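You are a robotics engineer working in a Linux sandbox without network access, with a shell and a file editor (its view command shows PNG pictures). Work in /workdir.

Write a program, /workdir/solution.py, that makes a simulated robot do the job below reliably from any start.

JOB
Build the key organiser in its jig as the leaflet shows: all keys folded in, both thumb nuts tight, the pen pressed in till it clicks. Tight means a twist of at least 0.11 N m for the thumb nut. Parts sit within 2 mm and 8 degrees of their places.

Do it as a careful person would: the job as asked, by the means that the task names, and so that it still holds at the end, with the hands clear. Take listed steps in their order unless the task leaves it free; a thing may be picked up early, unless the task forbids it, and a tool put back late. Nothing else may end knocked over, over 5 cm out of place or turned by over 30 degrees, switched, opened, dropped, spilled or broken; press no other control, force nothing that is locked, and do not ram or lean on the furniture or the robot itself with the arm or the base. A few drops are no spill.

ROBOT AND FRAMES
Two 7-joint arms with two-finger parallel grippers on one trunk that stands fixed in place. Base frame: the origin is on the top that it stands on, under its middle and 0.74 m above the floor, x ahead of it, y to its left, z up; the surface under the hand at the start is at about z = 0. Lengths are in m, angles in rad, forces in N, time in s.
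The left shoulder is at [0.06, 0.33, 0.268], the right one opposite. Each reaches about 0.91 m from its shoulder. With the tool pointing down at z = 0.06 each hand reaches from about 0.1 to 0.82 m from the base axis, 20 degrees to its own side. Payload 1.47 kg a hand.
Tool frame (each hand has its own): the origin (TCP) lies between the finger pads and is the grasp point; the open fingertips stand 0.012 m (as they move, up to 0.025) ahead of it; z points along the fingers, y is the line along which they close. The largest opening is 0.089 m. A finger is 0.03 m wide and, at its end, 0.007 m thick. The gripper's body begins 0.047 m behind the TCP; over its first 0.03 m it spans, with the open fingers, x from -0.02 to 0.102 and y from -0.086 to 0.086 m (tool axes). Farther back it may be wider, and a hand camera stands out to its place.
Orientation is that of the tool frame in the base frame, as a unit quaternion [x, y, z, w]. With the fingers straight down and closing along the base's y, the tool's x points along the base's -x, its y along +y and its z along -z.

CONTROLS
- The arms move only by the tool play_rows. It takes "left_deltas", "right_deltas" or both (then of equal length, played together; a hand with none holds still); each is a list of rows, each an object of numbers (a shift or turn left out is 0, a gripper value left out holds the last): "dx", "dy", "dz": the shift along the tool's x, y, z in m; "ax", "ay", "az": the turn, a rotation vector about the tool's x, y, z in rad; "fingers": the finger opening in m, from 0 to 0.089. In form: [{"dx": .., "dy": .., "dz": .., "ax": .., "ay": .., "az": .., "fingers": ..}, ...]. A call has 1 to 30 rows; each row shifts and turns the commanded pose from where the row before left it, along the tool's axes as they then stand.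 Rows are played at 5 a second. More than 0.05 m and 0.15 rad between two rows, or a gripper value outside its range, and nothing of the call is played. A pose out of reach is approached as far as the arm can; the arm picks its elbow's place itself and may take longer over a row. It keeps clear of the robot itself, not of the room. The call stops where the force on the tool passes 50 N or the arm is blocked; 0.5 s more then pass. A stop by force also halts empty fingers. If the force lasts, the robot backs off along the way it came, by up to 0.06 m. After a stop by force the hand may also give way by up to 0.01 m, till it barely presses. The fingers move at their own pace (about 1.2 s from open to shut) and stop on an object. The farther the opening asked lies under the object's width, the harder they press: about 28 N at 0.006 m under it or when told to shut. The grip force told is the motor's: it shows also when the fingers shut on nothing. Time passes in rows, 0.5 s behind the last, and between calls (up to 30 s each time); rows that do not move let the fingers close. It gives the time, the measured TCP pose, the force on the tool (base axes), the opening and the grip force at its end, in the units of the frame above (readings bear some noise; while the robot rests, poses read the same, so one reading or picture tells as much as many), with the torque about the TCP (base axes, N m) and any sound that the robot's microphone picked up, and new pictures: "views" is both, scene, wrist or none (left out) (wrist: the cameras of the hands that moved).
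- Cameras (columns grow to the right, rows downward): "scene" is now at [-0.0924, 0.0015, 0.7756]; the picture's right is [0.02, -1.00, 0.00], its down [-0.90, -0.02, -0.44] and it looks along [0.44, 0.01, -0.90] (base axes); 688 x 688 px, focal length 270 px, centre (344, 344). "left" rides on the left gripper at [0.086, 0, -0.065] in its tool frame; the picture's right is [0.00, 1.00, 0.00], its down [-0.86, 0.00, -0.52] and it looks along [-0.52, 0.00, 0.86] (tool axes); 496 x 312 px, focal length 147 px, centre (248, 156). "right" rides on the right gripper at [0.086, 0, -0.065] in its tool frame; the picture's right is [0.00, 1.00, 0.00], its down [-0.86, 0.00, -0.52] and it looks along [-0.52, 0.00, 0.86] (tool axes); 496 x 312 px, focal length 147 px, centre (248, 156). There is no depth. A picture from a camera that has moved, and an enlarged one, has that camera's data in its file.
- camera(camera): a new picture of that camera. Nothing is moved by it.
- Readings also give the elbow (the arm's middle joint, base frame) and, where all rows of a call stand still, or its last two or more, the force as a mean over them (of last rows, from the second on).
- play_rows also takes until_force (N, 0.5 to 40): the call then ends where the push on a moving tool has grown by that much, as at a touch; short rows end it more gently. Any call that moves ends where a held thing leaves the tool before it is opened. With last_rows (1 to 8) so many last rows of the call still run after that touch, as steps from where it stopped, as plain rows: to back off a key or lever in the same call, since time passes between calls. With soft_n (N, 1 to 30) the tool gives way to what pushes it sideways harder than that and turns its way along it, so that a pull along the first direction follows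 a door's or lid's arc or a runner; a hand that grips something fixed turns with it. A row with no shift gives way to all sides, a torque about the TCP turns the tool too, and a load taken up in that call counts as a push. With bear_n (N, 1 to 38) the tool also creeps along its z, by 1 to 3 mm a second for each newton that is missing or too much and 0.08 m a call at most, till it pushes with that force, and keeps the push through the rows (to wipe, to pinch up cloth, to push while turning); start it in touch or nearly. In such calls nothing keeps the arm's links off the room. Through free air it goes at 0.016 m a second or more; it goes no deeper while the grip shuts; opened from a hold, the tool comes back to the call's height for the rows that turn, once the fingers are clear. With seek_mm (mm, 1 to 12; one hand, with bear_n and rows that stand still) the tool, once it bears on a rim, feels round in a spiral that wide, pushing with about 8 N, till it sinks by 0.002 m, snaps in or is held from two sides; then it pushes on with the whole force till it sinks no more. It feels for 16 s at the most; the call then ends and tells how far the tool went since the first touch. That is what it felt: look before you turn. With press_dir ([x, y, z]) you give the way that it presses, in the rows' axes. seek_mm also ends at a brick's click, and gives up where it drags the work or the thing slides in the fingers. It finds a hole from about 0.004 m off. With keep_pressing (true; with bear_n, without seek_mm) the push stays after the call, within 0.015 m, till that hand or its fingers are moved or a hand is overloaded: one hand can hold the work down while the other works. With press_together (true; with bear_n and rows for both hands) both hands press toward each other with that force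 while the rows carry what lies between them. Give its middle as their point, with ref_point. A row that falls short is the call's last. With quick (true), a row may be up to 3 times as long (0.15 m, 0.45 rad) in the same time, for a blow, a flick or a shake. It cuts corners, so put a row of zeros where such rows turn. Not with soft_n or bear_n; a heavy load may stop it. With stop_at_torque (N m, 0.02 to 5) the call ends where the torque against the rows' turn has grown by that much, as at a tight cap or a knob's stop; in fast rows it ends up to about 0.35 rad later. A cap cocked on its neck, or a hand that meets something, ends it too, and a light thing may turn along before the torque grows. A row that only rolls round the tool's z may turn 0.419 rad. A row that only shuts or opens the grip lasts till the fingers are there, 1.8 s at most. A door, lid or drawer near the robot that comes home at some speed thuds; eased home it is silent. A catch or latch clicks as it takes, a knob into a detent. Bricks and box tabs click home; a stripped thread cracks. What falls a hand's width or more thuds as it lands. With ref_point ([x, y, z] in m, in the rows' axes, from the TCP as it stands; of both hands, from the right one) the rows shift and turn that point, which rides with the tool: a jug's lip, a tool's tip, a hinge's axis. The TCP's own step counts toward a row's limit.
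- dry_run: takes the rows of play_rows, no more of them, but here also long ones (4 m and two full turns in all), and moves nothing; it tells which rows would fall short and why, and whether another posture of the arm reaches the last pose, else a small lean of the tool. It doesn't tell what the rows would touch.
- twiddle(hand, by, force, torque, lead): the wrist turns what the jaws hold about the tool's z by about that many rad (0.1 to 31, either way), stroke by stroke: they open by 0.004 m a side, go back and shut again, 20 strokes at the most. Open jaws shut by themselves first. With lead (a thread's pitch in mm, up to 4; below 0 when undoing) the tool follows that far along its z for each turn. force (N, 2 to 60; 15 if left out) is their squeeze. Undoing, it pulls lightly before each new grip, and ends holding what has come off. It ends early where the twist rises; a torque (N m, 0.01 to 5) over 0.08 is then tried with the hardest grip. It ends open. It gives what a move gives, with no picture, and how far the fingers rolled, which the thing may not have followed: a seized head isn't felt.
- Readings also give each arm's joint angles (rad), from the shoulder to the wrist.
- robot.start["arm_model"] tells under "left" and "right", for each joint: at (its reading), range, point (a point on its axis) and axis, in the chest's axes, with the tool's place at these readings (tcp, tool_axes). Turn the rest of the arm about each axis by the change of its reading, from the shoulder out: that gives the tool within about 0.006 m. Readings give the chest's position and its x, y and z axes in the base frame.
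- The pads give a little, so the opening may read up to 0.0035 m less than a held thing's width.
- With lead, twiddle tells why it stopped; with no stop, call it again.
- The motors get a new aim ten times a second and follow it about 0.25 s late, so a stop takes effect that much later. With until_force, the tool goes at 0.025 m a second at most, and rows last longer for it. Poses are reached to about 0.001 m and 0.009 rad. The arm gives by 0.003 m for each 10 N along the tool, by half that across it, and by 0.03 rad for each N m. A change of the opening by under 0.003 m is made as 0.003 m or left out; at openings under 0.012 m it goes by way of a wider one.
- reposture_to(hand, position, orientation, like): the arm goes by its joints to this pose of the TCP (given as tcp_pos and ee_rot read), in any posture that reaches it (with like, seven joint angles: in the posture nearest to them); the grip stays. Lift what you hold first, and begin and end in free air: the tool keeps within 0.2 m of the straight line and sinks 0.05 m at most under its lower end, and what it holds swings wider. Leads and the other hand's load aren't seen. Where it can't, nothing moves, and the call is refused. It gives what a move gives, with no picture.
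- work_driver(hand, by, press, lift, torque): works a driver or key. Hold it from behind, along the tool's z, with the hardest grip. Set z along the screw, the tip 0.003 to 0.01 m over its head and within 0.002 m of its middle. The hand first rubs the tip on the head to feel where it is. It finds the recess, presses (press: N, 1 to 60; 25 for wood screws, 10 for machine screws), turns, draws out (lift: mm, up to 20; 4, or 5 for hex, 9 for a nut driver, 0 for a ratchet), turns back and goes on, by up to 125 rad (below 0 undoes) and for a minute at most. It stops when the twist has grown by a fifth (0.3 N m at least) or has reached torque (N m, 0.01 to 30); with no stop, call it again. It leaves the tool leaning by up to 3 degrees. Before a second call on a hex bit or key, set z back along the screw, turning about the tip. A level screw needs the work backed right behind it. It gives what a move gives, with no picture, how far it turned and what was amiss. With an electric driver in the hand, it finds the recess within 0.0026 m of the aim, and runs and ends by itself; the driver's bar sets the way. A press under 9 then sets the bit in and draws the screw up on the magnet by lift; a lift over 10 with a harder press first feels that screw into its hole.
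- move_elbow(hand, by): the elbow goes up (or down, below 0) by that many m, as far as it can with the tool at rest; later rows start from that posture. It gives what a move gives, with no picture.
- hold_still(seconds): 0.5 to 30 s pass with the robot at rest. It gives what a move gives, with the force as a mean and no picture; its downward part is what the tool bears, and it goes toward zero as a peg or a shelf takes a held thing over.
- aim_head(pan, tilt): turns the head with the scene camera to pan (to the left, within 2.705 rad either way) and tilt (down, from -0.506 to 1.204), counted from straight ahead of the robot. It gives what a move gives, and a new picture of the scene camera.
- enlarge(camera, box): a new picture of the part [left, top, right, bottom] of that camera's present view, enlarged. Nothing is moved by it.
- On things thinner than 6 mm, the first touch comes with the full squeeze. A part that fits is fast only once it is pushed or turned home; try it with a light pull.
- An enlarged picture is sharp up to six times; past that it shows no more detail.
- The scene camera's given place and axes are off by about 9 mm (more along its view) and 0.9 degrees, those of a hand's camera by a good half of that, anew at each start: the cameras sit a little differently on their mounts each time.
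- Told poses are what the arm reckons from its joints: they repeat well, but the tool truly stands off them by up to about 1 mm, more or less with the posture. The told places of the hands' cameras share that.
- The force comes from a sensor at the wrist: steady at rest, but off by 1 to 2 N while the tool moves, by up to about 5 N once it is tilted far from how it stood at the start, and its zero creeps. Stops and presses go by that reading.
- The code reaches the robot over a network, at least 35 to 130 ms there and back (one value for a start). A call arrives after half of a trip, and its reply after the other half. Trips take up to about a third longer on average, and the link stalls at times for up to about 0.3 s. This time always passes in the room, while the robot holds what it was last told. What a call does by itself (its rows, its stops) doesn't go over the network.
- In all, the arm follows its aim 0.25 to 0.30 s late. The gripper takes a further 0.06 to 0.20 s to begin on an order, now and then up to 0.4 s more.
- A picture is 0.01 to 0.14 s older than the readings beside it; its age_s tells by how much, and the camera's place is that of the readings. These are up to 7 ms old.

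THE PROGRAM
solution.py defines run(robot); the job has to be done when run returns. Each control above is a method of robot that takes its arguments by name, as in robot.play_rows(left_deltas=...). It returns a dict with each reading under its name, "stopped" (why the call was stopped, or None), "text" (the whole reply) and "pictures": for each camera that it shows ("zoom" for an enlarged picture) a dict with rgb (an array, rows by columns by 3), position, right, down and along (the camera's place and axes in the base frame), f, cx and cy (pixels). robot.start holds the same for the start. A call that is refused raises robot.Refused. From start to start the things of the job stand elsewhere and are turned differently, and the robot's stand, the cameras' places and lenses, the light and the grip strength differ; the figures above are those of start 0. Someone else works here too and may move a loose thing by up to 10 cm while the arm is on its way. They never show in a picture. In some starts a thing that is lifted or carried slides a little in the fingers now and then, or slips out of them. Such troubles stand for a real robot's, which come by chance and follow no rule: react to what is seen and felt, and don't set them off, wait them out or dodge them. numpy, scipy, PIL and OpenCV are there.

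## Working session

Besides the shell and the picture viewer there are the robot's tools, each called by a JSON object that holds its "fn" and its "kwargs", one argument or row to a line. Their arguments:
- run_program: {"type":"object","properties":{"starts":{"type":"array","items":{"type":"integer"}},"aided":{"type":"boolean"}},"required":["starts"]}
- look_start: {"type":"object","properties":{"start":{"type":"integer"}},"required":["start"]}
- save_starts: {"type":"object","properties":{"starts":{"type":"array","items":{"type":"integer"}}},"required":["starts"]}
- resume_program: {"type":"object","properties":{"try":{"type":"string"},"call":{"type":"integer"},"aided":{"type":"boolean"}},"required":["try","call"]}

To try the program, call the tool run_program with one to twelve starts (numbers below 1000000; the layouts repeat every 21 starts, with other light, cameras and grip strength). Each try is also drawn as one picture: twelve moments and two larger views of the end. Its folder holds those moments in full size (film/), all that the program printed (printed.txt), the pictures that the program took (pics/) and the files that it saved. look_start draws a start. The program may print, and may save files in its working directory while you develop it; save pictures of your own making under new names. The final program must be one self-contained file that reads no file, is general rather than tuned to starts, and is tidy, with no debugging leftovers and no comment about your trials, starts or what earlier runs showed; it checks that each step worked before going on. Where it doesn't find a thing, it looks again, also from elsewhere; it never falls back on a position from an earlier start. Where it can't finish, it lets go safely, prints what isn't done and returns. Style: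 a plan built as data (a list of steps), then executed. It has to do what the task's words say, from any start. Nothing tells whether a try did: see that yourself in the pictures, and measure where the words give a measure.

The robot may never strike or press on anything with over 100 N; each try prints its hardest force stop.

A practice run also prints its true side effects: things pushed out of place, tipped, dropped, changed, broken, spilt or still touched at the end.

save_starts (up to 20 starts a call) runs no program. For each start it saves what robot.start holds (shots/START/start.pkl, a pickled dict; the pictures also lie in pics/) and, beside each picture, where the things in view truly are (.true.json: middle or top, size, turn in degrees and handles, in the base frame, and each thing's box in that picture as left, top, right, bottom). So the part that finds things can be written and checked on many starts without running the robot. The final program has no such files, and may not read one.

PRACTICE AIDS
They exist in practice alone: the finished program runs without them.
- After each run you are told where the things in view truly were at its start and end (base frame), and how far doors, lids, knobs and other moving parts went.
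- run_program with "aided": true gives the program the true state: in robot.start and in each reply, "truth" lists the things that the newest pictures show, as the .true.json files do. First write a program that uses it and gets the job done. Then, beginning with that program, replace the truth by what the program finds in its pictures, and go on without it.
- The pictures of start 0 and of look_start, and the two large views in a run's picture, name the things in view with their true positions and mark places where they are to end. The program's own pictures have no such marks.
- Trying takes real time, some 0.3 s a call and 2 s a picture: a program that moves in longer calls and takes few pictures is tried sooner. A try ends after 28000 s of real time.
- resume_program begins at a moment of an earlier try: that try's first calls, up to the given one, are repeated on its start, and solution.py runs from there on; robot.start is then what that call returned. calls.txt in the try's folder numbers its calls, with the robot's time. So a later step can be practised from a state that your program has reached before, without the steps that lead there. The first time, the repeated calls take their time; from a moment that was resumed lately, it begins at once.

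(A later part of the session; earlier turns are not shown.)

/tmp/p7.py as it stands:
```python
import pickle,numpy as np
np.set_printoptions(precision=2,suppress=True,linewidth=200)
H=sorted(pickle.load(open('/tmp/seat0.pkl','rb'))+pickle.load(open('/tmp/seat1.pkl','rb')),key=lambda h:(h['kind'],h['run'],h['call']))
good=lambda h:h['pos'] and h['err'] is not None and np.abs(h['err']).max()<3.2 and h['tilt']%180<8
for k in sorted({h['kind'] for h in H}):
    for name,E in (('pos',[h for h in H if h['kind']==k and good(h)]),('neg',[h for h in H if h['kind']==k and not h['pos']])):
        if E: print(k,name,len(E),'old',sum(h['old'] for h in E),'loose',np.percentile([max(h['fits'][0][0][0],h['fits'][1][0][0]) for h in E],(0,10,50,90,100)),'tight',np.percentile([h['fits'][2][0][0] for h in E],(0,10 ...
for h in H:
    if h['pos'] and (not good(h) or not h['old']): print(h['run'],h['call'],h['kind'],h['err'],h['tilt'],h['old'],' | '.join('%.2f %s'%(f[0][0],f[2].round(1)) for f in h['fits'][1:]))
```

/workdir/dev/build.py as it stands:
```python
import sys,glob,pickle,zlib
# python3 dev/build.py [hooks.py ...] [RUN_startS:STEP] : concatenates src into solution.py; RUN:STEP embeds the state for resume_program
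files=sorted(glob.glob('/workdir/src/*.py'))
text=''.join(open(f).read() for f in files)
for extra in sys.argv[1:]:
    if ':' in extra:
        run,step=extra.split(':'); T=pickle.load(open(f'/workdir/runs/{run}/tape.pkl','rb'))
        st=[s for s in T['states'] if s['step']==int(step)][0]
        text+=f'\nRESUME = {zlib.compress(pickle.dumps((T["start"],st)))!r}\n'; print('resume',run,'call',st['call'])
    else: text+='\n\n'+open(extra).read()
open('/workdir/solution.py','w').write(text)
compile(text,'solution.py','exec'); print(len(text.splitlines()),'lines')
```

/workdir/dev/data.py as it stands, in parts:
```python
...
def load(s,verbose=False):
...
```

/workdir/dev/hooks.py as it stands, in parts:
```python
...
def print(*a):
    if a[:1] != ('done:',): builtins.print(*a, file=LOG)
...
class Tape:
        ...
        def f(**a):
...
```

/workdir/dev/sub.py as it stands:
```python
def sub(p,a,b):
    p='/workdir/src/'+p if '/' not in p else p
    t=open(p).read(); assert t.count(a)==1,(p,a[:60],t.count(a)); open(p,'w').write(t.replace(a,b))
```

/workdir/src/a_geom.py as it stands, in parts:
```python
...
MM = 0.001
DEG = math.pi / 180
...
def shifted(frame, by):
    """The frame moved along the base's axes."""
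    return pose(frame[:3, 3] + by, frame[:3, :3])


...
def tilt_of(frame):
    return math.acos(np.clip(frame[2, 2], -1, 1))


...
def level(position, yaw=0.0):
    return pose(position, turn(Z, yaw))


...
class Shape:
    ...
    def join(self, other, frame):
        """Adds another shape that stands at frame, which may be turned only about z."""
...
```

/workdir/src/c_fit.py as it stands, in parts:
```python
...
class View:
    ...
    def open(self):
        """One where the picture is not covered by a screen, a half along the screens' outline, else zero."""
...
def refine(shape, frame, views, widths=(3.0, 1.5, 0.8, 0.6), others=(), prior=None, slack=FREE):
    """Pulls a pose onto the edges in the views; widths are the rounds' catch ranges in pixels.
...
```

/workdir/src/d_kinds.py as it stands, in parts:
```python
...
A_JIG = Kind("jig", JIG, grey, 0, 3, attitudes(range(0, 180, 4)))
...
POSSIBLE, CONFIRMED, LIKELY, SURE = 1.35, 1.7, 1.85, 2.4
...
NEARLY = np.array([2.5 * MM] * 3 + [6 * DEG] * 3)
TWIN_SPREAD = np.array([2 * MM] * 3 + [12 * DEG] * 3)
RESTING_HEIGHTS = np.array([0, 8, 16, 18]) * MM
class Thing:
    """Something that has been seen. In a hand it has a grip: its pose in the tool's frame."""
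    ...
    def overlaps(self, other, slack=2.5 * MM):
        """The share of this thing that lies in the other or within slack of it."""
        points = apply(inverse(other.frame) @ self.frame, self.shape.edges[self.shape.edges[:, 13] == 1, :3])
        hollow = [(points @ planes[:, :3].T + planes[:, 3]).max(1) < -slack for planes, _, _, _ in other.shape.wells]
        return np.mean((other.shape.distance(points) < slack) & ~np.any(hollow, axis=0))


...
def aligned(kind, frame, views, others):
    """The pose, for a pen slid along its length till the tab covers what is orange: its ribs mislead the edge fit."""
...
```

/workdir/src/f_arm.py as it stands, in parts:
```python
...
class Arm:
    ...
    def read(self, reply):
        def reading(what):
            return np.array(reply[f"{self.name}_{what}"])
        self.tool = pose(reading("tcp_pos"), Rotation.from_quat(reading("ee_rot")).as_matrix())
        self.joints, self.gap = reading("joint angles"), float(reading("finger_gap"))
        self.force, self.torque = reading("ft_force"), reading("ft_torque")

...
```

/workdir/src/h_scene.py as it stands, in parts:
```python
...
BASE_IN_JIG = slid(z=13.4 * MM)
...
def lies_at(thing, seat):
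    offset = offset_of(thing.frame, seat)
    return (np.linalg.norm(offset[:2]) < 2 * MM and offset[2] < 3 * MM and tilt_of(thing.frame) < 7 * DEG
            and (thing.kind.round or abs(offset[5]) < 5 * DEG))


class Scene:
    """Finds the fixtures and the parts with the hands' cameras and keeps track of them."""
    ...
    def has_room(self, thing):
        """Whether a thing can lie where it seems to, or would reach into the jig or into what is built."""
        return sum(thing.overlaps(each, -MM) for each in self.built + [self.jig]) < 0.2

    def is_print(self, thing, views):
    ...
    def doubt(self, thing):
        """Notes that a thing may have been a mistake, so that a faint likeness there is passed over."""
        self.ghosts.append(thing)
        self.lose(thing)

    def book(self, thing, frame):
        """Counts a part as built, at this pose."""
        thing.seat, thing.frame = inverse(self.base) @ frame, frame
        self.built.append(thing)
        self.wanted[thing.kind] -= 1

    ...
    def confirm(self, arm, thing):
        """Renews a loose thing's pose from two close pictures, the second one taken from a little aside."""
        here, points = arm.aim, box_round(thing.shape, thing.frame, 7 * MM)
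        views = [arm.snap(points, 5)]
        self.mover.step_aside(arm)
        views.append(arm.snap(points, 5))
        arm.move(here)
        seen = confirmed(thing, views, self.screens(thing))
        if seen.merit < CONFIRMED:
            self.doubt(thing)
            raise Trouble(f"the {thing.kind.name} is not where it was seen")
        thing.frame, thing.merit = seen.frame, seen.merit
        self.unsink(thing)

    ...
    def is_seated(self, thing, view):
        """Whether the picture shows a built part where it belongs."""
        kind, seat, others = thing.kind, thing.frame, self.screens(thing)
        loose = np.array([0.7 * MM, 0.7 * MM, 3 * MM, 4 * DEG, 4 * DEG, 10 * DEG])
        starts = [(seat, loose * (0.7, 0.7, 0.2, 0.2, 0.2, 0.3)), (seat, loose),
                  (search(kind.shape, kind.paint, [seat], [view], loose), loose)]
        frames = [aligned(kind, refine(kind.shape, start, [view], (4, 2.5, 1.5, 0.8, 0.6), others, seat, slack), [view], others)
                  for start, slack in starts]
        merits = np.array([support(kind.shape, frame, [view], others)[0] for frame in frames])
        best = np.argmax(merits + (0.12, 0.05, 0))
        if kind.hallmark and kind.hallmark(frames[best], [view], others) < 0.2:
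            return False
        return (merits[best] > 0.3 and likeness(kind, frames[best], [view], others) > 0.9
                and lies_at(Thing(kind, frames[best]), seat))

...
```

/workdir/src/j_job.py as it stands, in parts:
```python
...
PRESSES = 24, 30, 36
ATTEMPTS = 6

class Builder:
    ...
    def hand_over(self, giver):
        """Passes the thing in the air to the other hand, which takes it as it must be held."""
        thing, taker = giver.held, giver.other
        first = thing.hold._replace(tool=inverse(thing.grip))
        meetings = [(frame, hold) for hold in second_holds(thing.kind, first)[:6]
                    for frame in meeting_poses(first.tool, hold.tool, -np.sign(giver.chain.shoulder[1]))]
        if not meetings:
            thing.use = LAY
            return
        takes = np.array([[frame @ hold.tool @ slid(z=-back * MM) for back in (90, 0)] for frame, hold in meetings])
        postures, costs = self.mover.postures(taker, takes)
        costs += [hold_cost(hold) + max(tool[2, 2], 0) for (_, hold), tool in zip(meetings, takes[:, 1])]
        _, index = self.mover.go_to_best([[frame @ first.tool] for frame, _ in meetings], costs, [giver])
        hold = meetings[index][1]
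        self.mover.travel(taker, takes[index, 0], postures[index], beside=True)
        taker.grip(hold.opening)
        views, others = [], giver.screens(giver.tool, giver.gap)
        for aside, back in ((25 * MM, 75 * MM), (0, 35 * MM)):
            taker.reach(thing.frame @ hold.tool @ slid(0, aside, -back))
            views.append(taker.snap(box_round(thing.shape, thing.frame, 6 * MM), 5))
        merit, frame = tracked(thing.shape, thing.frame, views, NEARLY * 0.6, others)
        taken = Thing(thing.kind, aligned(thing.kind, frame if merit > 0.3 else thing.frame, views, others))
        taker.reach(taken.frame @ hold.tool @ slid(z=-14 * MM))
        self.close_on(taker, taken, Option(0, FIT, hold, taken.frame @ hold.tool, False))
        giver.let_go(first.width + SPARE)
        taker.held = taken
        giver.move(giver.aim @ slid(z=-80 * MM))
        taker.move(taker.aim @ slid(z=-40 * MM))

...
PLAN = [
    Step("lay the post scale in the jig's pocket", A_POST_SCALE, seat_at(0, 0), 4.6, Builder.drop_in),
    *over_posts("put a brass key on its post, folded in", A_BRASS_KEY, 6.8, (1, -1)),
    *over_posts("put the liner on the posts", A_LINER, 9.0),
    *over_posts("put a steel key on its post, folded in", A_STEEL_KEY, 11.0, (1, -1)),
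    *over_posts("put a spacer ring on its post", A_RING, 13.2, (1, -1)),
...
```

```bash
cd /workdir && export OMP_NUM_THREADS=1 && python3 - <<'EOF'
exec(open('/workdir/dev/sub.py').read())
sub('j_job.py','''        taken = Thing(thing.kind, aligned(thing.kind, frame if merit > 0.3 else thing.frame, views, others))
''','''        frame = aligned(thing.kind, frame if merit > 0.3 else thing.frame, views, others)
        taken = Thing(thing.kind, refine(thing.shape, frame, views, (1.5, 0.8, 0.6), others, thing.frame, KNOWN))
''')
sub('d_kinds.py','''TWIN_SPREAD = ''','''KNOWN = np.array([0.3 * MM] * 3 + [5 * DEG] * 3)
TWIN_SPREAD = ''')
EOF
(python3 dev/t_seat.py 0/2 & python3 dev/t_seat.py 1/2; wait); python3 /tmp/p7.py | sed 's/loose.*//' | cut -c1-110
```

```text
brass key pos 58 old 58 
brass key neg 59 old 0 
liner pos 29 old 29 
liner neg 29 old 0 
pen pos 7 old 7 
pen neg 27 old 0 
pen scale pos 27 old 27 
pen scale neg 29 old 3 
post scale pos 30 old 30 
spacer ring pos 68 old 60 
spacer ring neg 72 old 0 
steel key pos 61 old 58 
steel key neg 59 old 0 
thumb nut pos 53 old 53 
thumb nut neg 54 old 0 
027_start7 269 spacer ring [-70.42  61.37  -0.02] 0 False 0.48 [  0.1   0.5   0.5  -6.9   0.7 164.9] | 0.46 [-
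028_start15 246 spacer ring [ 0.39 -0.45  0.07] 0 False 0.00 [ 2.5  1.2 -6.5 -0.4 13.3  2.1] | 0.41 [ 0.6  0.1
029_start28 264 spacer ring [-69.96  63.     0.34] 0 True 0.56 [  -0.3   -0.     0.5    7.4    0.3 -175.7] | 0
029_start29 296 spacer ring [0.39 0.27 0.36] 0 False 0.35 [ 0.3  0.  -2.3 -0.8  1.   0. ] | 0.39 [ 0.1  0.4  0
029_start29 300 spacer ring [ 0.06  0.04 -0.39] 0 False 0.00 [ -1.2   2.5  -7.    3.8   8.  -50. ] | 0.25 [ 0.
029_start29 342 spacer ring [-1.14  0.47  0.04] 0 False 0.48 [ -0.4   0.9   3.1  -6.4   2.2 141.6] | 0.35 [ 0.
029_start29 347 spacer ring [ 0.24 -0.01 -0.22] 0 False 0.00 [-0.6 -0.8 -5.6  1.2 -1.   0. ] | 0.24 [ 0.9  0.2
029_start29 390 spacer ring [-1.    0.39  0.15] 0 False 0.49 [ -0.7   0.8   3.5  -8.2   3.1 138.8] | 0.34 [-0.
029_start29 433 spacer ring [ 0.24 -0.9   0.63] 0 False 0.00 [  -1.3   -1.    -4.2    5.8    2.8 -133.8] | 0.3
029_start29 438 spacer ring [-0.95 -0.18  0.03] 0 False 0.45 [ 0.7 -0.   3.2 -2.   2.3 84.5] | 0.34 [ 0.7 -0.9
029_start24 185 steel key [ 0.09 -0.61 -0.69] 0 False 0.78 [ 2.1 -0.8  2.1 -1.3 -5.2  0.3] | 0.63 [ 1.5 -0.6  
029_start25 209 steel key [1.31 3.01 0.14] 0 False 0.84 [ 0.3  0.9  1.1  0.1 -0.4 -8.9] | 0.47 [-0.2  1.   0.4
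029_start25 213 steel key [0.89 3.04 0.15] 0 False 0.79 [-0.3  1.   0.2  0.6  1.  -9.3] | 0.42 [-0.2  0.8 -0.1
029_start26 440 thumb nut [  88.54 -411.15  -29.04] 0 True 0.70 [ 0.7  0.6  0.7 -0.3 -0.  -0. ] | 0.68 [ 0.4  
```

```bash
cd /workdir && for s in 21 23 24 25 26 28; do echo "== $s"; grep -v -E "^STEP|^rss|^ +#|^ #[0-9]+ (jig|held|lies|seated True|closed|over|confirm|lowered|stock|fixtures|bore)" runs/029_start$s/log.txt | cut -c1-170; done
```

```text
== 21
== 23
the post scale caught on the pocket's rim
the fingers did not close on the brass key as they should
reposture_to was refused: it found no way there; nothing moved
reposture_to was refused: it found no way there; nothing moved
the brass key missed the post
the spacer ring slipped out of the fingers
== 24
== 25
the steel key does not lie as it should
the fingers did not close on the steel key as they should
the steel key cannot be taken: there is no room for the fingers
== 26
the jig is not where it was
the jig is not where it was
the thumb nut slipped out of the fingers
== 28
the fingers did not close on the thumb nut as they should
```

```bash
cd /workdir && export OMP_NUM_THREADS=1 && cat > /tmp/p8.py <<'EOF'
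import pickle,numpy as np
np.set_printoptions(precision=1,suppress=True,linewidth=200)
H=pickle.load(open('/tmp/seat0.pkl','rb'))+pickle.load(open('/tmp/seat1.pkl','rb'))
for h in H:
    if (not h['pos'] and h['old']) or (h['pos'] and h['kind']=='spacer ring' and '029_start29' not in h['run'] and (not h['old'] or h['fits'][2][1]<1.15)): print(h['run'],h['call'],h['kind'],h['old'],' | '.join('%.2f n%d L%.2f %s'%(*f[0],f[1],f[2][:5]) for f in h['fits']))
EOF
python3 /tmp/p8.py; W=150 dev/lg 029_start23 | grep -v -E "^STEP|lowered to -[01]\.|^rss" | head -70
```

```text
026_start11 325 pen scale True 0.25 n330 L0.25 [-0.1  0.3 -1.2  0.4 -2.1] | 0.55 n216 L1.88 [  0.6  -0.5 -11.6  -1.5  -0.7] | 0.22 n327 L0.22 [0.7 0.1 0.  0.3 0.6]
027_start7 269 spacer ring False 0.44 n70 L1.70 [0.2 0.8 2.1 0.1 0.7] | 0.48 n62 L1.37 [ 0.1  0.5  0.5 -6.9  0.7] | 0.46 n58 L1.16 [-0.1  0.7 -0.1 -0.2 -0.3]
028_start11 322 spacer ring True 0.49 n70 L1.23 [0.5 0.6 0.5 0.7 1.7] | 0.27 n69 L1.43 [-0.4 -1.3  0.7 -3.1  4.7] | 0.47 n71 L1.12 [ 0.5  0.6  0.1 -0.   0.2]
028_start11 322 pen scale True 0.23 n323 L0.23 [ 0.3  0.1 -2.4 -1.5 -6. ] | 0.53 n229 L1.87 [  1.4  -0.7 -11.5  -2.   -0.1] | 0.17 n330 L0.17 [ 1.1 -0.1 -0.8 -0.4 -0.9]
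028_start15 246 spacer ring False 0.43 n62 L1.23 [0.3 0.  0.5 0.7 4.9] | 0.00 n0 L0.00 [ 2.5  1.2 -6.5 -0.4 13.3] | 0.41 n47 L0.88 [ 0.6  0.1 -0.2  0.1  0.1]
026_start4 366 spacer ring True 0.57 n69 L1.47 [ 0.5 -0.6  0.6  0.6  3.5] | 0.57 n69 L1.47 [ 0.5 -0.6  0.6  0.6  3.3] | 0.45 n50 L1.11 [ 0.4 -0.5 -0.1  0.2  0.4]
029_start21 272 pen scale True 0.20 n301 L0.20 [ 0.2 -0.   0.1 -1.2  0.8] | 0.48 n182 L0.48 [  0.1   1.2 -11.3   7.9  -9.8] | 0.21 n299 L0.20 [ 0.2  0.  -0.  -0.3  0.2]
== 029_start23
the post scale caught on the pocket's rim
the fingers did not close on the brass key as they should
  #176 reposture_to refused: it found no way there; nothing moved
reposture_to was refused: it found no way there; nothing moved
  #177 reposture_to refused: it found no way there; nothing moved
reposture_to was refused: it found no way there; nothing moved
 #184 laid brass k 2.62 [340, -39, 1] t0
 #214 lowered to 24.2 of 25.2 F [ 0.8  0.1 -0.2] off [ 0.4  -0.26] t=293.8 err [-0.37 -0.02 -0.04] t0 y125.0
the brass key missed the post
  #374 play_rows stopped: stopped in row 2 (right hand): the held thing left the tool; the commanded pose is now the measured one
the spacer ring slipped out of the fingers
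 #469 bore 4 {} [208.2 180.3  71. ] [ 0.3 -2.2  5.4] err [0.23 0.69 0.65] t0 y-129.0
 #480 over right lay cost 4.9 w20 lean16 floor [ 0.77 -0.62  0.03  2.94 -0.06  1.08  0.42]
 #499 laid thumb n 2.90 [341, -60, 6] t0
 #524 bore 4 {} [262.1 103.5  70.3] [-1.   1.5  5.6] err [-0.17  0.33  0.38] t1 y-8.0
 #536 over left pass cost 3.5 w62 lean0 floor [1.21 0.75 0.   1.35 0.   1.04 0.84]
 #563 handed over
 #573 bore 24 {'seek_mm': 3} [235.7 139.4  63.5] [ 0.2  0.  -0.1] err [-0.77  0.23 -1.86] t0 y126.0
```

```bash
cd /workdir && python3 - <<'EOF'
exec(open('/workdir/dev/sub.py').read())
sub('h_scene.py','''    return (np.linalg.norm(offset[:2]) < 2 * MM and offset[2] < 3 * MM and tilt_of(thing.frame) < 7 * DEG
            and (thing.kind.round or abs(offset[5]) < 5 * DEG))''','''    tilt, yaw = tilt_of(thing.frame), abs(offset[5])
    straight = tilt < 14 * DEG if thing.kind.round else tilt < 7 * DEG and yaw < 5 * DEG
    return straight and np.linalg.norm(offset[:2]) < 2 * MM and -4.5 * MM < offset[2] < 3 * MM''')
sub('h_scene.py','[view], others) > 0.9\n','[view], others) > 0.75\n')
sub('j_job.py','ATTEMPTS = 6','ATTEMPTS = 10')
EOF
cat src/g_motion.py src/e_chain.py; sed -n '/STEP 2/,/STEP 3/p' runs/029_start23/log.txt | cut -c1-170
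```

```text
# ---------------------------------------------------------------- choosing postures and ways

TRAVEL_FLOOR = 65 * MM
SHELF_EDGE, SHELF_HEIGHT = 0.35, 0.655
TWISTS = (0.0, 0.6, -0.6, 1.1, -1.1)
HAND_POINTS = np.vstack([oblong(44, 2 * half, x=0) @ np.eye(2, 3) + (0, 0, z)
                         for half, z in ((30, 25), (55, 15), (87, -40))] + [BULK.points / MM]) * MM


def down_at(position, yaw):
    """The tool pointing down; at a yaw of zero its camera is on the robot's side."""
    return level(position, yaw) @ FINGERS_DOWN


def hoisted(tool, thing=None):
    """The tool raised, if need be, till the hand and what it holds are above the travel floor."""
    points = HAND_POINTS if thing is None else np.vstack([HAND_POINTS, apply(thing.grip, thing.shape.points)])
    return shifted(tool, Z * max(TRAVEL_FLOOR + 2 * MM - apply(tool, points)[:, 2].min(), 0))


def shortfall(room, wanted):
    return np.maximum(wanted - room, 0) / wanted


class Mover:
    """Plans and makes the arms' long moves, clear of the leaflet, the shelves, the room's sides and each other."""

    def __init__(self, arms):
        self.arms = arms
        self.standing, self.failures, self.newest = [], [], []
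        self.sides = [-0.45, 0.45]

    def rooms(self, arm, joints, beside=False):
        """For each posture, the room above the travel floor, to what stands tall, to the robot and to the sides.

        Of the other arm only the foot counts, unless this one is to work beside it."""
        tools, balls, radii = arm.chain.tool(joints), arm.chain.balls(joints), arm.chain.radii
        points = HAND_POINTS
        if arm.held:
            points = np.vstack([points, apply(arm.held.grip, arm.held.shape.points[::3])])
        points = points @ tools[..., :3, :3].swapaxes(-1, -2) + tools[..., None, :3, 3]
        tall = (np.maximum(SHELF_EDGE - balls[..., 0], SHELF_HEIGHT - balls[..., 2]) - radii).min(-1)
        for thing in self.standing:
            back = inverse(thing.frame)
            tall = np.minimum(tall, thing.shape.distance(apply(back, points)).min(-1))
            tall = np.minimum(tall, (thing.shape.distance(apply(back, balls)) - radii)[..., ARM].min(-1))
        others = arm.other.chain.balls(arm.other.joints)
        fixed = arm.chain.room(balls, others, slice(None)) - 15 * MM if beside else arm.chain.room(balls, others, COLUMN)
        wide = np.minimum(balls[..., 1] - self.sides[0], self.sides[1] - balls[..., 1]) - radii
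        wide[..., SHOULDER] += 35 * MM
        return np.stack([points[..., 2].min(-1) - TRAVEL_FLOOR, tall - 20 * MM,
                         np.minimum(arm.chain.own_room(balls), fixed), wide[..., MOVING].min(-1)], -1)

    def postures(self, arm, goals):
        """For chains of goals (n by steps by 4 by 4), the best postures along each, and their costs."""
        count, steps = goals.shape[:2]
        chain = arm.chain
        goals = np.tile(goals, (len(TWISTS), 1, 1, 1))
        joints = np.vstack([chain.seeds(goals[:count, 0], twist) for twist in TWISTS])
        cost, found = 0.4 * np.abs(joints[:, 2]), []
        for step in range(steps):
            joints, reached = chain.solve(goals[:, step], joints, 8 if step else 14)
            _, tall, own, wide = self.rooms(arm, joints).T
            strain = (shortfall(chain.margins(joints), np.array([0.3, 0.3, 0.3, 0.15, 0.3, 0.3, 0.7])) ** 2).sum(1)
            strain += shortfall(joints[:, 5], 0.3) + 2 * shortfall(own, 40 * MM) ** 2 + 30 * np.maximum(-wide, 0)
            cost += 400 * np.maximum(-wide - 15 * MM, 0)
            cost += strain / steps + np.where(reached & (own > 0) & (tall > -16 * MM) & (wide > -50 * MM), 0, np.inf)
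            if found:
                cost[np.abs(joints - found[-1]).max(1) > 1.2] = np.inf
            found.append(joints)
        cost = (cost + 0.03 * np.abs(found[0] - arm.joints).max(1)).reshape(-1, count)
        best = cost.argmin(0) * count + np.arange(count)
        return np.stack(found, 1)[best], cost.min(0)

    def can_reach(self, arm, goal):
        """Whether the arm gets to a goal nearby without swinging its elbow."""
        joints, reached = arm.chain.solve(goal[None], arm.joints[None], margin=0.015)
        return reached[0] and (self.rooms(arm, joints)[0, 1:] > np.array([-22, -6, -55]) * MM).all()

    def way(self, arm, end):
        """Postures to pass on the way to end, the last being end itself."""
        chain, begin = arm.chain, arm.joints
        floor = np.minimum(self.rooms(arm, np.array([begin, end]), beside=True).min(0), 0) - 4 * MM
        middles = np.array([begin + share * (end - begin) for share in (0.5, 0.15, 0.85)])
        detours = sorted(itertools.product((0, -0.07, -0.14, 0.07), (0, 0.05, 0.11, 0.2, -0.06, -0.13)), key=np.linalg.norm)
        ways = [[end]]
        for ahead, up in detours[1:]:
            vias, reached = chain.solve(np.array([shifted(tool, (ahead, 0, up)) for tool in chain.tool(middles)]), middles)
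            ways += [[via, end] for via in vias[reached]] + [[vias[1], vias[2], end]] * int(reached[1:].all())
        strays = np.random.default_rng(0).normal(size=(120, 7)) * np.linspace(0.1, 0.7, 120)[:, None]
        vias = np.resize(middles, strays.shape) + strays
        ways += [[via, end] for via in vias[chain.margins(vias).min(1) > 0.1]]
        for leeway in (0, 12 * MM):
            for stops in ways:
                samples = np.vstack([np.linspace(a, b, 16) for a, b in zip([begin] + stops, stops)])
                if (self.rooms(arm, samples, beside=True) >= floor - leeway).all():
                    return stops
        raise Trouble(f"no clear way for the {arm.name} arm")

    def make_way(self, arm, postures):
        """Parks the other arm where it leaves room for these postures of this one, and if it can for the way there."""
        other, swept = arm.other, arm.chain.balls(np.vstack([np.linspace(arm.joints, postures[0], 16), postures]))
        present = arm.chain.room(swept, other.chain.balls(other.joints))
        if present.min() > 45 * MM:
            return
        shoulder = other.chain.shoulder
        bearings = np.sign(shoulder[1]) * np.array([-15, 0, 20, 45, 70]) * DEG
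        spots = np.array([[down_at((shoulder[0] + reach * math.cos(bearing), shoulder[1] + reach * math.sin(bearing), z),
                                   bearing + yaw)]
                          for bearing in bearings for reach, z in ((0.3, 0.3), (0.22, 0.33), (0.4, 0.25))
                          for yaw in (math.pi, 2, -2)])
        joints, costs = self.postures(other, spots)
        rooms = np.array([arm.chain.room(swept, balls) for balls in other.chain.balls(joints[:, 0])])
        costs += 5 * shortfall(rooms.min(1), 0.12) + 5 * shortfall(rooms[:, 15:].min(1), 40 * MM)
        costs[(rooms[:, 15:].min(1) < 5 * MM) | (rooms.min(1) < present.min() + 5 * MM)] = np.inf
        for best in np.argsort(costs)[:min(6, np.isfinite(costs).sum())]:
            try:
                return self.follow(other, self.way(other, joints[best, 0]), spots[best, 0])
            except Trouble:
                continue
        if present[15:].min() < 5 * MM:
            raise Trouble(f"the {other.name} arm cannot make way")

    def follow(self, arm, stops, goal):
        for joints in stops[:-1]:
            arm.swing_to(arm.chain.tool(joints), joints)
        arm.swing_to(goal, stops[-1])

    def rise(self, arm):
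        """Takes the hand straight up to the travel floor, and away from an arm's foot if that is near."""
        goal = hoisted(arm.aim, arm.held)
        if goal[2, 3] > arm.aim[2, 3] + 4 * MM:
            arm.move(goal)
        for each in self.arms:
            away = (goal[:3, 3] - each.foot[:3, 3]) * (1, 1, 0)
            if np.linalg.norm(away) < 0.15:
                arm.move(shifted(goal, 0.18 * unit(away) - away))

    def step_aside(self, arm):
        """Moves the hand a little, diagonally to its own axes, to the side where it has room."""
        goals = np.array([hoisted(arm.aim @ slid(x * MM, y * MM)) for x, y in ((-25, 27), (-25, -27), (18, 30), (18, -30))])
        joints, reached = arm.chain.solve(goals, np.tile(arm.joints, (len(goals), 1)))
        rooms = self.rooms(arm, joints, beside=True)[:, 1:].min(1)
        arm.move(goals[np.argmax(np.minimum(rooms, 10 * MM) + reached)])

    def travel(self, arm, goal, postures, beside=False):
        """Takes the tool to goal in the first of the postures; the others are those that it will need there."""
        self.rise(arm)
        self.rise(arm.other)
        if not beside:
            self.make_way(arm, postures)
        self.follow(arm, self.way(arm, postures[0]), goal)

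    def go_to_best(self, options, costs=0.0, arms=None):
        """Travels to the first goal of the cheapest chain of goals that an arm can follow: the arm and its index."""
        options, arms = np.array(options), arms or self.arms
        joints, strains = zip(*(self.postures(arm, options) for arm in arms))
        costs, trouble = np.array(strains) + costs, Trouble("the place is out of reach")
        for _ in range(10):
            shunned = np.zeros_like(costs)
            for failed, goal in self.failures:
                if failed in arms:
                    unlike = np.abs((options[:, -1] - goal) * (1, 1, 1, 10)).max((1, 2))
                    shunned[arms.index(failed)] += 3 * shortfall(unlike, 0.6) ** 2
            which, index = np.unravel_index(np.argmin(costs + shunned), costs.shape)
            if costs[which, index] == np.inf:
                break
            arm, costs[which, index] = arms[which], np.inf
            self.newest = [(arm, options[index, -1])]
            try:
                self.travel(arm, options[index, 0], joints[which][index])
                if options.shape[1] == 1 or arm.can_move(*options[index, 1:]):
                    return arm, index
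            except Trouble as newest:
                trouble = newest
            costs[which] += 0.7
            self.shun_newest()
        raise trouble

    def shun_newest(self):
        """Notes that the goal last chosen led to trouble, so that others are preferred to it and its like."""
        self.failures, self.newest = self.failures[-11:] + self.newest, []


# ---------------------------------------------------------------- arm kinematics

COLUMN, SHOULDER, UPPER_ARM = slice(3), slice(5), slice(6)
MOVING, ARM, WRIST_AND_HAND = slice(3, None), slice(3, 11), slice(8, None)
NEARLY_STRETCHED = 0.7


class Chain:
    """One arm's joints, with balls that stand for its links. Postures come in batches, seven angles each."""

    def __init__(self, model, chest):
        self.rest = np.array(model["at"])
        self.low, self.high = np.array(model["range"]).T
        self.low[3] = NEARLY_STRETCHED
        self.points = apply(chest, model["point"])
        self.axes = unit(np.array(model["axis"]) @ chest[:3, :3].T)
        self.skews = np.cross(np.eye(3), self.axes[:, None])
        self.tcp = chest @ pose(model["tcp"], Rotation.from_matrix(np.transpose(model["tool_axes"])).as_matrix())
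        self.shoulder = self.points[1]
        elbow, wrist, flange = self.points[[3, 5, 6]]
        balls = [(0, self.shoulder * (1, 1, 0.15), 0.065), (0, self.shoulder * (1, 1, 0.55), 0.06),
                 (0, self.shoulder, 0.06), *[(0, self.shoulder + side * self.axes[1], 0.06) for side in (-0.058, 0.058)],
                 (1, (self.shoulder + self.points[2]) / 2, 0.06), (2, elbow, 0.08),
                 (3, (elbow + wrist) / 2, 0.06), (4, wrist, 0.055),
                 (5, flange - 0.09 * self.tcp[:3, 2], 0.05), (5, flange - 0.02 * self.tcp[:3, 2], 0.045)]
        balls += [(6, apply(self.tcp, place), radius) for place, radius in (
            ((0, 0, -0.1), 0.045), ((0.08, 0, -0.07), 0.035), ((0, 0.045, -0.045), 0.03),
            ((0, -0.045, -0.045), 0.03), ((0, 0, 0), 0.028))]
        self.owners, self.centres, self.radii = (np.array(column) for column in zip(*balls))

    def links(self, joints):
        """How each link is displaced from where it stood at the start."""
        angles = (joints - self.rest)[..., None, None]
        moves = np.tile(np.eye(4), angles.shape[:-2] + (1, 1))
        moves[..., :3, :3] += np.sin(angles) * self.skews + (1 - np.cos(angles)) * (self.skews @ self.skews)
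        moves[..., :3, 3] = self.points - (moves[..., :3, :3] @ self.points[..., None])[..., 0]
        for k in range(1, 7):
            moves[..., k, :, :] = moves[..., k - 1, :, :] @ moves[..., k, :, :]
        return moves

    def tool(self, joints):
        return self.links(joints)[..., 6, :, :] @ self.tcp

    def balls(self, joints):
        moves = self.links(joints)[..., self.owners, :, :]
        return (moves[..., :3, :3] @ self.centres[..., None])[..., 0] + moves[..., :3, 3]

    def seeds(self, goals, twist):
        """Elbow-up postures near the goals, with the third joint at twist."""
        joints = np.tile((0, -0.3, twist, 2.1, 0, 1.3, 0.0), (len(goals), 1))
        have, want = self.tool(joints[0])[:3, 3] - self.shoulder, goals[:, :3, 3] - self.shoulder
        joints[:, 0] = (np.arctan2(want[:, 1], want[:, 0]) - math.atan2(have[1], have[0])) * self.axes[0, 2]
        rest = self.tool(joints)[:, :3, :3].transpose(0, 2, 1) @ goals[:, :3, :3]
        roll = np.arctan2(rest[:, 1, 0] - rest[:, 0, 1], rest[:, 0, 0] + rest[:, 1, 1])
        joints[:, 6] = roll * np.sign(self.axes[6] @ self.tcp[:3, 2])
        return joints

    def solve(self, goals, joints, rounds=14, margin=0.04):
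        """Postures that reach the goals from these seeds with the third joint held, and which of them do."""
        joints = np.array(joints, float)
        for _ in range(rounds):
            moves = self.links(joints)
            tool = moves[:, 6] @ self.tcp
            axes = (moves[..., :3, :3] @ self.axes[..., None])[..., 0]
            points = (moves[..., :3, :3] @ self.points[..., None])[..., 0] + moves[..., :3, 3]
            slopes = np.concatenate([np.cross(axes, tool[:, None, :3, 3] - points), 0.2 * axes], 2)
            slopes[:, 2] = 0
            miss = np.c_[goals[:, :3, 3] - tool[:, :3, 3],
                         0.1 * np.cross(tool[:, :3, :3], goals[:, :3, :3], axis=1).sum(2)]
            normal = slopes @ slopes.transpose(0, 2, 1) + 1e-5 * np.eye(7)
            step = np.linalg.solve(normal, slopes @ miss[..., None])[..., 0]
            joints += step / np.maximum(np.abs(step).max(1, keepdims=True) / 0.4, 1)
        joints[:, 6] = (joints[:, 6] + math.pi) % (2 * math.pi) - math.pi
        return joints, (np.linalg.norm(miss, axis=1) < 1 * MM) & (self.margins(joints).min(1) > margin)

    def margins(self, joints):
        return np.minimum(joints - self.low, self.high - joints)

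    def own_room(self, balls):
        """The least room between the wrist or hand and the arm's own foot and upper arm."""
        gaps = np.linalg.norm(balls[..., UPPER_ARM, None, :] - balls[..., None, WRIST_AND_HAND, :], axis=-1)
        return (gaps - self.radii[UPPER_ARM, None] - self.radii[WRIST_AND_HAND]).min((-1, -2))

    def room(self, balls, others, which=MOVING):
        """The least room between this arm's moving links and some of the other arm's balls."""
        gaps = np.linalg.norm(balls[..., MOVING, None, :] - others[which], axis=-1)
        return (gaps - self.radii[MOVING, None] - self.radii[which]).min((-1, -2))
STEP 2
 #127 stock ['liner 2.51 [328, 354, 18] t0', 'spacer  2.39 [235, 304, 19] t0', 'brass k 2.35 [218, 170, 24] t5', 'spacer  2.35 [272, 305, 16] t41']
 #129 over right fit cost 2.9 w22 lean27 floor [ 1.26  0.21 -0.03  2.29  0.86  0.43  1.44]
 #135 confirm right brass k 2.32 [217, 168, 21] t1 -56 err [-0.26 -0.37  0.27] t0 y-56.0
the fingers did not close on the brass key as they should
 #150 stock []
 #159 stock ['liner 2.48 [328, 354, 18] t0', 'spacer  2.43 [235, 304, 19] t0', 'spacer  2.40 [272, 305, 16] t41', 'brass k 2.22 [266, 379, 14] t39']
 #163 over right fit cost 4.5 w55 lean7 floor [ 1.31  1.04  0.    0.87 -0.04  1.13  1.44]
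 #170 confirm right brass k 2.62 [266, 379, 13] t33 -97 err [-1.05  0.21 -0.76] t34 y-97.0
 #173 closed gap 54.0 bite 1.3 grip-plan [-1.2 -0.2  0.6]
  #176 reposture_to refused: it found no way there; nothing moved
reposture_to was refused: it found no way there; nothing moved
  #177 reposture_to refused: it found no way there; nothing moved
reposture_to was refused: it found no way there; nothing moved
 #184 laid brass k 2.62 [340, -39, 1] t0
 #186 over right fit cost 2.6 w22 lean15 floor [ 0.76  0.05 -0.04  2.4   0.35  0.81  0.99]
 #193 confirm right brass k 2.45 [340, -38, 1] t0 -31 err [-0.69  0.35  0.01] t0 y-32.0
 #196 closed gap 22.0 bite 1.4 grip-plan [ 0.31 -0.01  1.51]
 #212 held [ 0.14 -0.32  0.01  0.26 -0.06  1.67] 0.66 gap 22.0 err [-0.06 -0.14 -0.2 ] t0 y124.0
 #212 jig True [-0.84 -0.12  0.42 -0.32  0.08 -0.09] z0.4 sup 0.75 posts [-0.37 -0.39] 0.12
 #214 lowered to 24.2 of 25.2 F [ 0.8  0.1 -0.2] off [ 0.4  -0.26] t=293.8 err [-0.37 -0.02 -0.04] t0 y125.0
the brass key missed the post
 #228 held [ 0.66  0.05  0.02 -0.17  0.16 -0.02] 0.62 gap 22.0 err [-0.46  0.21  0.2 ] t0 y125.0
 #228 jig True [ 0.08  0.13  0.01  0.02 -0.01 -0.  ] z0.4 sup 0.75 posts [-0.45 -0.41] 0.11
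 #230 lowered to -0.7 of 25.2 F [1.  0.1 0.5] off [ 0.69 -0.06] t=304.2 err [-0.65  0.08  0.09] t0 y125.0
 #239 jig True [ 0.47 -0.59 -0.42  0.13  0.03  0.02] z-0.1 sup 0.66 posts [ 0.56 -0.3 ] 0.05
 #239 lies True [0.62 0.62] [-0.59  0.57  0.06 -0.58  1.5  -0.23]
 #239 seated True err [-0.52 -0.41  0.19] t0 y125.0
STEP 3
```

```bash
cd /workdir && sed -n '1,/STEP 2/p' runs/029_start23/log.txt | cut -c1-260
```

```text
 #16 fixtures ['jig 0.86 [236, 141, 9] t0', 'parts b 1.17 [310, 353, 4] t0', 'parts b 1.66 [314, -227, 4] t0', 'leaflet 0.90 [538, 62, 132] t0']
 #32 stock ['liner 2.50 [328, 354, 18] t0', 'brass k 2.40 [233, 380, 19] t0', 'spacer  2.39 [235, 304, 19] t0', 'post sc 2.38 [257, 343, 29] t32', 'spacer  1.41 [257, 295, 39] t76']
 #32 stock ['pen sca 2.48 [382, -226, 20] t0', 'pen 2.38 [295, -278, 12] t90', 'thumb n 2.31 [198, -220, 8] t19', 'steel k 2.29 [282, -199, 18] t0', 'steel k 2.28 [237, -199, 18] t0', 'thumb n 2.20 [388, -132, 8] t19']
STEP 0
 #35 over right fit cost 2.2 w5 lean16  [ 1.34  0.87 -0.    1.2  -0.13  0.82  1.86]
 #48 confirm right post sc 2.82 [257, 342, 28] t33 91 err [-0.03  0.29  0.17] t33 y91.0
 #51 closed gap 4.3 bite 10.7 grip-plan [-0.02  0.13 -1.11]
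 #66 held [-0.5   0.28  0.52  0.58 -0.52  0.43] 0.56 gap 4.3 err [-0.08 -0.68  0.25] t0 y125.0
 #66 jig True [-1.53  1.02 -0.35 -0.12  0.22  0.62] z-0.3 sup 0.56
 #68 lowered to 4.7 of 4.6 F [-0.4 -0.4  0.3] off [-0.17 -0.32] t=89.2 err [-0.58 -0.49 -0.27] t0 y126.0
the post scale caught on the pocket's rim
 #83 held [-0.15 -0.09  0.07 -0.17  0.19  0.01] 0.65 gap 4.3 err [ 0.4  -0.33 -0.28] t1 y-55.0
 #83 jig True [-0.12 -0.54  0.1   0.29 -0.38  0.  ] z-0.2 sup 0.54
 #85 lowered to 0.4 of 4.6 F [ 0.3 -0.1  0.4] off [ 0.44 -0.5 ] t=101.2 err [-0.14  0.34  0.57] t0 y-55.0
 #92 jig True [ 0.24  0.17  0.11 -0.03  0.06  0.12] z-0.1 sup 0.63 posts [0.3 0.2] 0.12
 #92 lies True [0.61 0.41] [-0.13  0.06  0.01 -0.34  0.46 -0.46]
 #92 seated True err [-0.34  0.05  0.49] t0 y-55.0
STEP 1
 #95 over right fit cost 0.8 w22 lean15  [ 1.3   0.9   0.03  1.16  0.06  0.83 -0.31]
 #102 confirm right brass k 2.53 [233, 379, 17] t0 -88 err [-0.29 -0.96  0.35] t0 y-89.0
 #105 closed gap 22.0 bite 4.7 grip-plan [-0.3   0.05  0.28]
 #112 held [ 0.48 -0.05 -0.   -0.23  0.11 -0.6 ] 0.62 gap 22.0 err [-0.62 -0.21  0.08] t0 y-54.0
 #112 jig True [-0.4   0.29  0.31  0.01  0.28 -0.26] z0.2 sup 0.66 posts [0.22 0.18] 0.13
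 #114 lowered to 4.8 of 25.2 F [-0.2  0.3  0.8] off [0.5  0.04] t=133.0 err [ 0.06 -0.21  0.31] t0 y-54.0
 #119 jig True [ 0.34  0.12 -0.24  0.07 -0.09  0.22] z-0.1 sup 0.66 posts [0.21 0.  ] -0.23
 #119 lies True [0.74 0.75] [-0.17  0.17  1.08  0.55  0.23 -1.03]
 #119 seated True err [ 0.22 -0.6   0.28] t0 y-56.0
STEP 2
```

```bash
cd /workdir && python3 - <<'EOF'
exec(open('/workdir/dev/sub.py').read())
sub('h_scene.py','''        """Whether a thing can lie where it seems to, or would reach into the jig or into what is built."""
        return sum(thing.overlaps(each, -MM) for each in self.built + [self.jig]) < 0.2
''','''        """Whether a loose thing can lie where it seems to: not within the jig or the work, nor where its like is built."""
        return (sum(thing.overlaps(each, -MM) for each in self.built + [self.jig]) < 0.2
                and all(thing.overlaps(each, 6 * MM) < 0.8 for each in self.built if each.kind is thing.kind))
''')
sub('h_scene.py','''        if seen.merit < CONFIRMED:
            self.doubt(thing)''','''        if seen.merit < CONFIRMED or not self.has_room(seen):
            self.doubt(thing)''')
EOF
cat > /tmp/p9.py <<'EOF'
exec(open('/workdir/dev/kin.py').read())
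# does has_room accept each part at its own seat (when not yet booked), with depth errors?
class A: held=None
c=Scene([A],None,[s.kind for s in PLAN]); c.jig=Thing(A_JIG,level((.3,0,0),.3)); c.base=c.jig.frame@BASE_IN_JIG
for s in PLAN:
    print(s.kind.name,[(dz,round(sum(Thing(s.kind,shifted(c.base@s.seat,dz*MM*Z)).overlaps(e,-MM) for e in c.built+[c.jig]),2),int(c.has_room(Thing(s.kind,shifted(c.base@s.seat,dz*MM*Z))))) for dz in (0,-1,-1.6,-2.5,-4)])
    c.book(Thing(s.kind,c.base@s.seat),c.base@s.seat)
EOF
python3 /tmp/p9.py; sed -n '/STEP 5/,/STEP 6/p' runs/029_start25/log.txt | cut -c1-150
```

```text
post scale [(0, np.float64(0.0), 1), (-1, np.float64(0.4), 0), (-1.6, np.float64(0.4), 0), (-2.5, np.float64(0.47), 0), (-4, np.float64(0.53), 0)]
brass key [(0, np.float64(0.0), 1), (-1, np.float64(0.0), 1), (-1.6, np.float64(0.0), 1), (-2.5, np.float64(0.41), 0), (-4, np.float64(0.9), 0)]
brass key [(0, np.float64(0.0), 1), (-1, np.float64(0.0), 1), (-1.6, np.float64(0.0), 1), (-2.5, np.float64(0.41), 0), (-4, np.float64(0.9), 0)]
liner [(0, np.float64(0.0), 1), (-1, np.float64(0.0), 1), (-1.6, np.float64(0.0), 1), (-2.5, np.float64(0.0), 1), (-4, np.float64(0.0), 1)]
steel key [(0, np.float64(0.0), 1), (-1, np.float64(0.0), 1), (-1.6, np.float64(0.0), 1), (-2.5, np.float64(0.0), 1), (-4, np.float64(0.0), 1)]
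steel key [(0, np.float64(0.0), 1), (-1, np.float64(0.0), 1), (-1.6, np.float64(0.0), 1), (-2.5, np.float64(0.0), 1), (-4, np.float64(0.0), 1)]
spacer ring [(0, np.float64(0.0), 1), (-1, np.float64(0.33), 0), (-1.6, np.float64(0.0), 1), (-2.5, np.float64(0.0), 1), (-4, np.float64(0.33), 0)]
spacer ring [(0, np.float64(0.0), 1), (-1, np.float64(0.33), 0), (-1.6, np.float64(0.0), 1), (-2.5, np.float64(0.0), 1), (-4, np.float64(0.33), 0)]
pen scale [(0, np.float64(0.0), 1), (-1, np.float64(0.0), 1), (-1.6, np.float64(0.0), 1), (-2.5, np.float64(0.0), 1), (-4, np.float64(0.0), 1)]
thumb nut [(0, np.float64(0.0), 1), (-1, np.float64(0.0), 1), (-1.6, np.float64(0.1), 1), (-2.5, np.float64(0.17), 1), (-4, np.float64(0.24), 0)]
thumb nut [(0, np.float64(0.0), 1), (-1, np.float64(0.0), 1), (-1.6, np.float64(0.1), 1), (-2.5, np.float64(0.17), 1), (-4, np.float64(0.24), 0)]
pen [(0, np.float64(0.0), 1), (-1, np.float64(0.04), 1), (-1.6, np.float64(0.13), 1), (-2.5, np.float64(0.19), 1), (-4, np.float64(0.22), 0)]
STEP 5
 #185 over right fit cost 0.1 w22 lean0  [ 0.75 -0.62  0.    3.01 -0.01  0.74 -0.82]
 #191 confirm right steel k 2.97 [235, -183, 17] t0 -90 err [ 0.15 -0.62  0.36] t0 y-90.0
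 #194 closed gap 21.9 bite 5.1 grip-plan [0.09 0.   0.05]
 #202 held [-0.04 -0.04 -0.01 -0.2   0.23  0.04] 0.74 gap 21.9 err [-0.79  0.2  -0.22] t0 y160.0
 #202 jig True [ 1.12  0.64  0.28  0.15 -0.01  0.01] z0.3 sup 0.69 posts [0.22 0.46] -0.13
 #204 lowered to 4.6 of 21.0 F [-0.3 -0.6  1. ] off [-0.33 -0.59] t=244.2 err [-0.75  0.34  0.47] t0 y160.0
 #209 jig True [ 0.03 -0.15  0.03 -0.02  0.01  0.15] z0.3 sup 0.71 posts [0.38 0.24] -0.2
 #209 lies False [0.29 0.84] [ 0.26  0.85  1.07  0.14 -0.45 -8.92]
 #209 seated False err [-1.31 -3.01 -0.14] t0 y152.0
 #213 jig True [ 0.14 -0.16  0.05 -0.07  0.14  0.21] z0.4 sup 0.83 posts [0.21 0.13] -0.32
 #213 lies False [0.33 0.79] [-0.31  0.99  0.23  0.58  1.01 -9.29]
 #213 seated False err [-0.89 -3.04 -0.15] t0 y152.0
 #213 unbooked steel k 2.36 [313, 101, 27] t0 err [-0.29  0.4   0.51] t0 y152.0
the steel key does not lie as it should
 #215 over right fit cost 1.9 w22 lean15 floor [ 1.11  0.29 -0.    2.08 -0.36  0.81 -1.29]
 #221 confirm right steel k 2.99 [312, 101, 26] t0 152 err [-0.53  0.37  0.41] t0 y152.0
the fingers did not close on the steel key as they should
 #236 stock ['steel k 2.35 [312, 101, 28] t4']
 #238 over left fit cost 1.3 w22 lean4 floor [ 0.68 -0.12  0.09  2.6  -0.09  0.69  0.35]
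 #244 confirm left steel k 2.80 [311, 102, 25] t1 152 err [-1.85  0.53 -0.95] t0 y152.0
the steel key cannot be taken: there is no room for the fingers
 #253 stock ['steel k 2.38 [312, 101, 28] t5']
 #255 over right fit cost 1.0 w22 lean5 floor [ 1.01  0.35 -0.    1.98  0.    0.91  1.49]
 #261 confirm right steel k 3.05 [312, 102, 25] t1 152 err [-0.61  1.17 -0.52] t0 y152.0
 #265 over right fit cost 4.8 w8 lean35 floor [ 1.35  0.4   0.    1.97 -0.69  1.08  2.27]
 #272 confirm right steel k 3.15 [313, 102, 26] t5 152 err [-0.43  0.96  0.26] t0 y152.0
 #275 closed gap 8.1 bite 1.3 grip-plan [-0.12  0.21 -0.28]
 #282 held [0.35 1.49 0.01 1.12 0.09 3.14] 0.75 gap 8.1 err [-0.07 -0.28  1.27] t4 y158.0
 #282 jig True [-0.1  -0.09  0.4   0.01 -0.2   0.04] z0.8 sup 0.75 posts [0.51 0.62] 0.07
 #284 lowered to 0.5 of 21.0 F [0.  0.  0.8] off [-0.44 -0.48] t=371.0 err [0.12 0.01 0.85] t2 y161.0
 #289 jig True [ 0.1   0.35 -0.28 -0.03 -0.01 -0.11] z0.5 sup 0.68 posts [ 0.5  -0.24] 0.29
 #289 lies True [0.89 0.89] [ 0.55  0.31  1.35 -4.97  0.54  0.03]
 #289 seated True err [-1.06 -0.06  0.06] t0 y161.0
STEP 6
```

```bash
cd /workdir && python3 - <<'EOF'
exec(open('/workdir/dev/sub.py').read())
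sub('h_scene.py','''        return (sum(thing.overlaps(each, -MM) for each in self.built + [self.jig]) < 0.2
                and all(thing.overlaps(each, 6 * MM) < 0.8 for each in self.built if each.kind is thing.kind))
''','''        lifted = Thing(thing.kind, shifted(thing.frame, MM * Z))
        return sum(lifted.overlaps(each, -MM) for each in self.built + [self.jig]) < 0.2 and not self.is_built(thing)

    def is_built(self, thing):
        return any(thing.overlaps(each, 6 * MM) > 0.8 for each in self.built if each.kind is thing.kind)
''')
sub('h_scene.py','or not self.has_room(seen):\n            self.doubt','or self.is_built(seen):\n            self.doubt')
EOF
python3 dev/build.py dev/hooks.py && python3 -m pyflakes solution.py 2>/dev/null | head; python3 -c "import ast;ast.parse(open('/workdir/solution.py').read())"
```

```text
2438 lines
```

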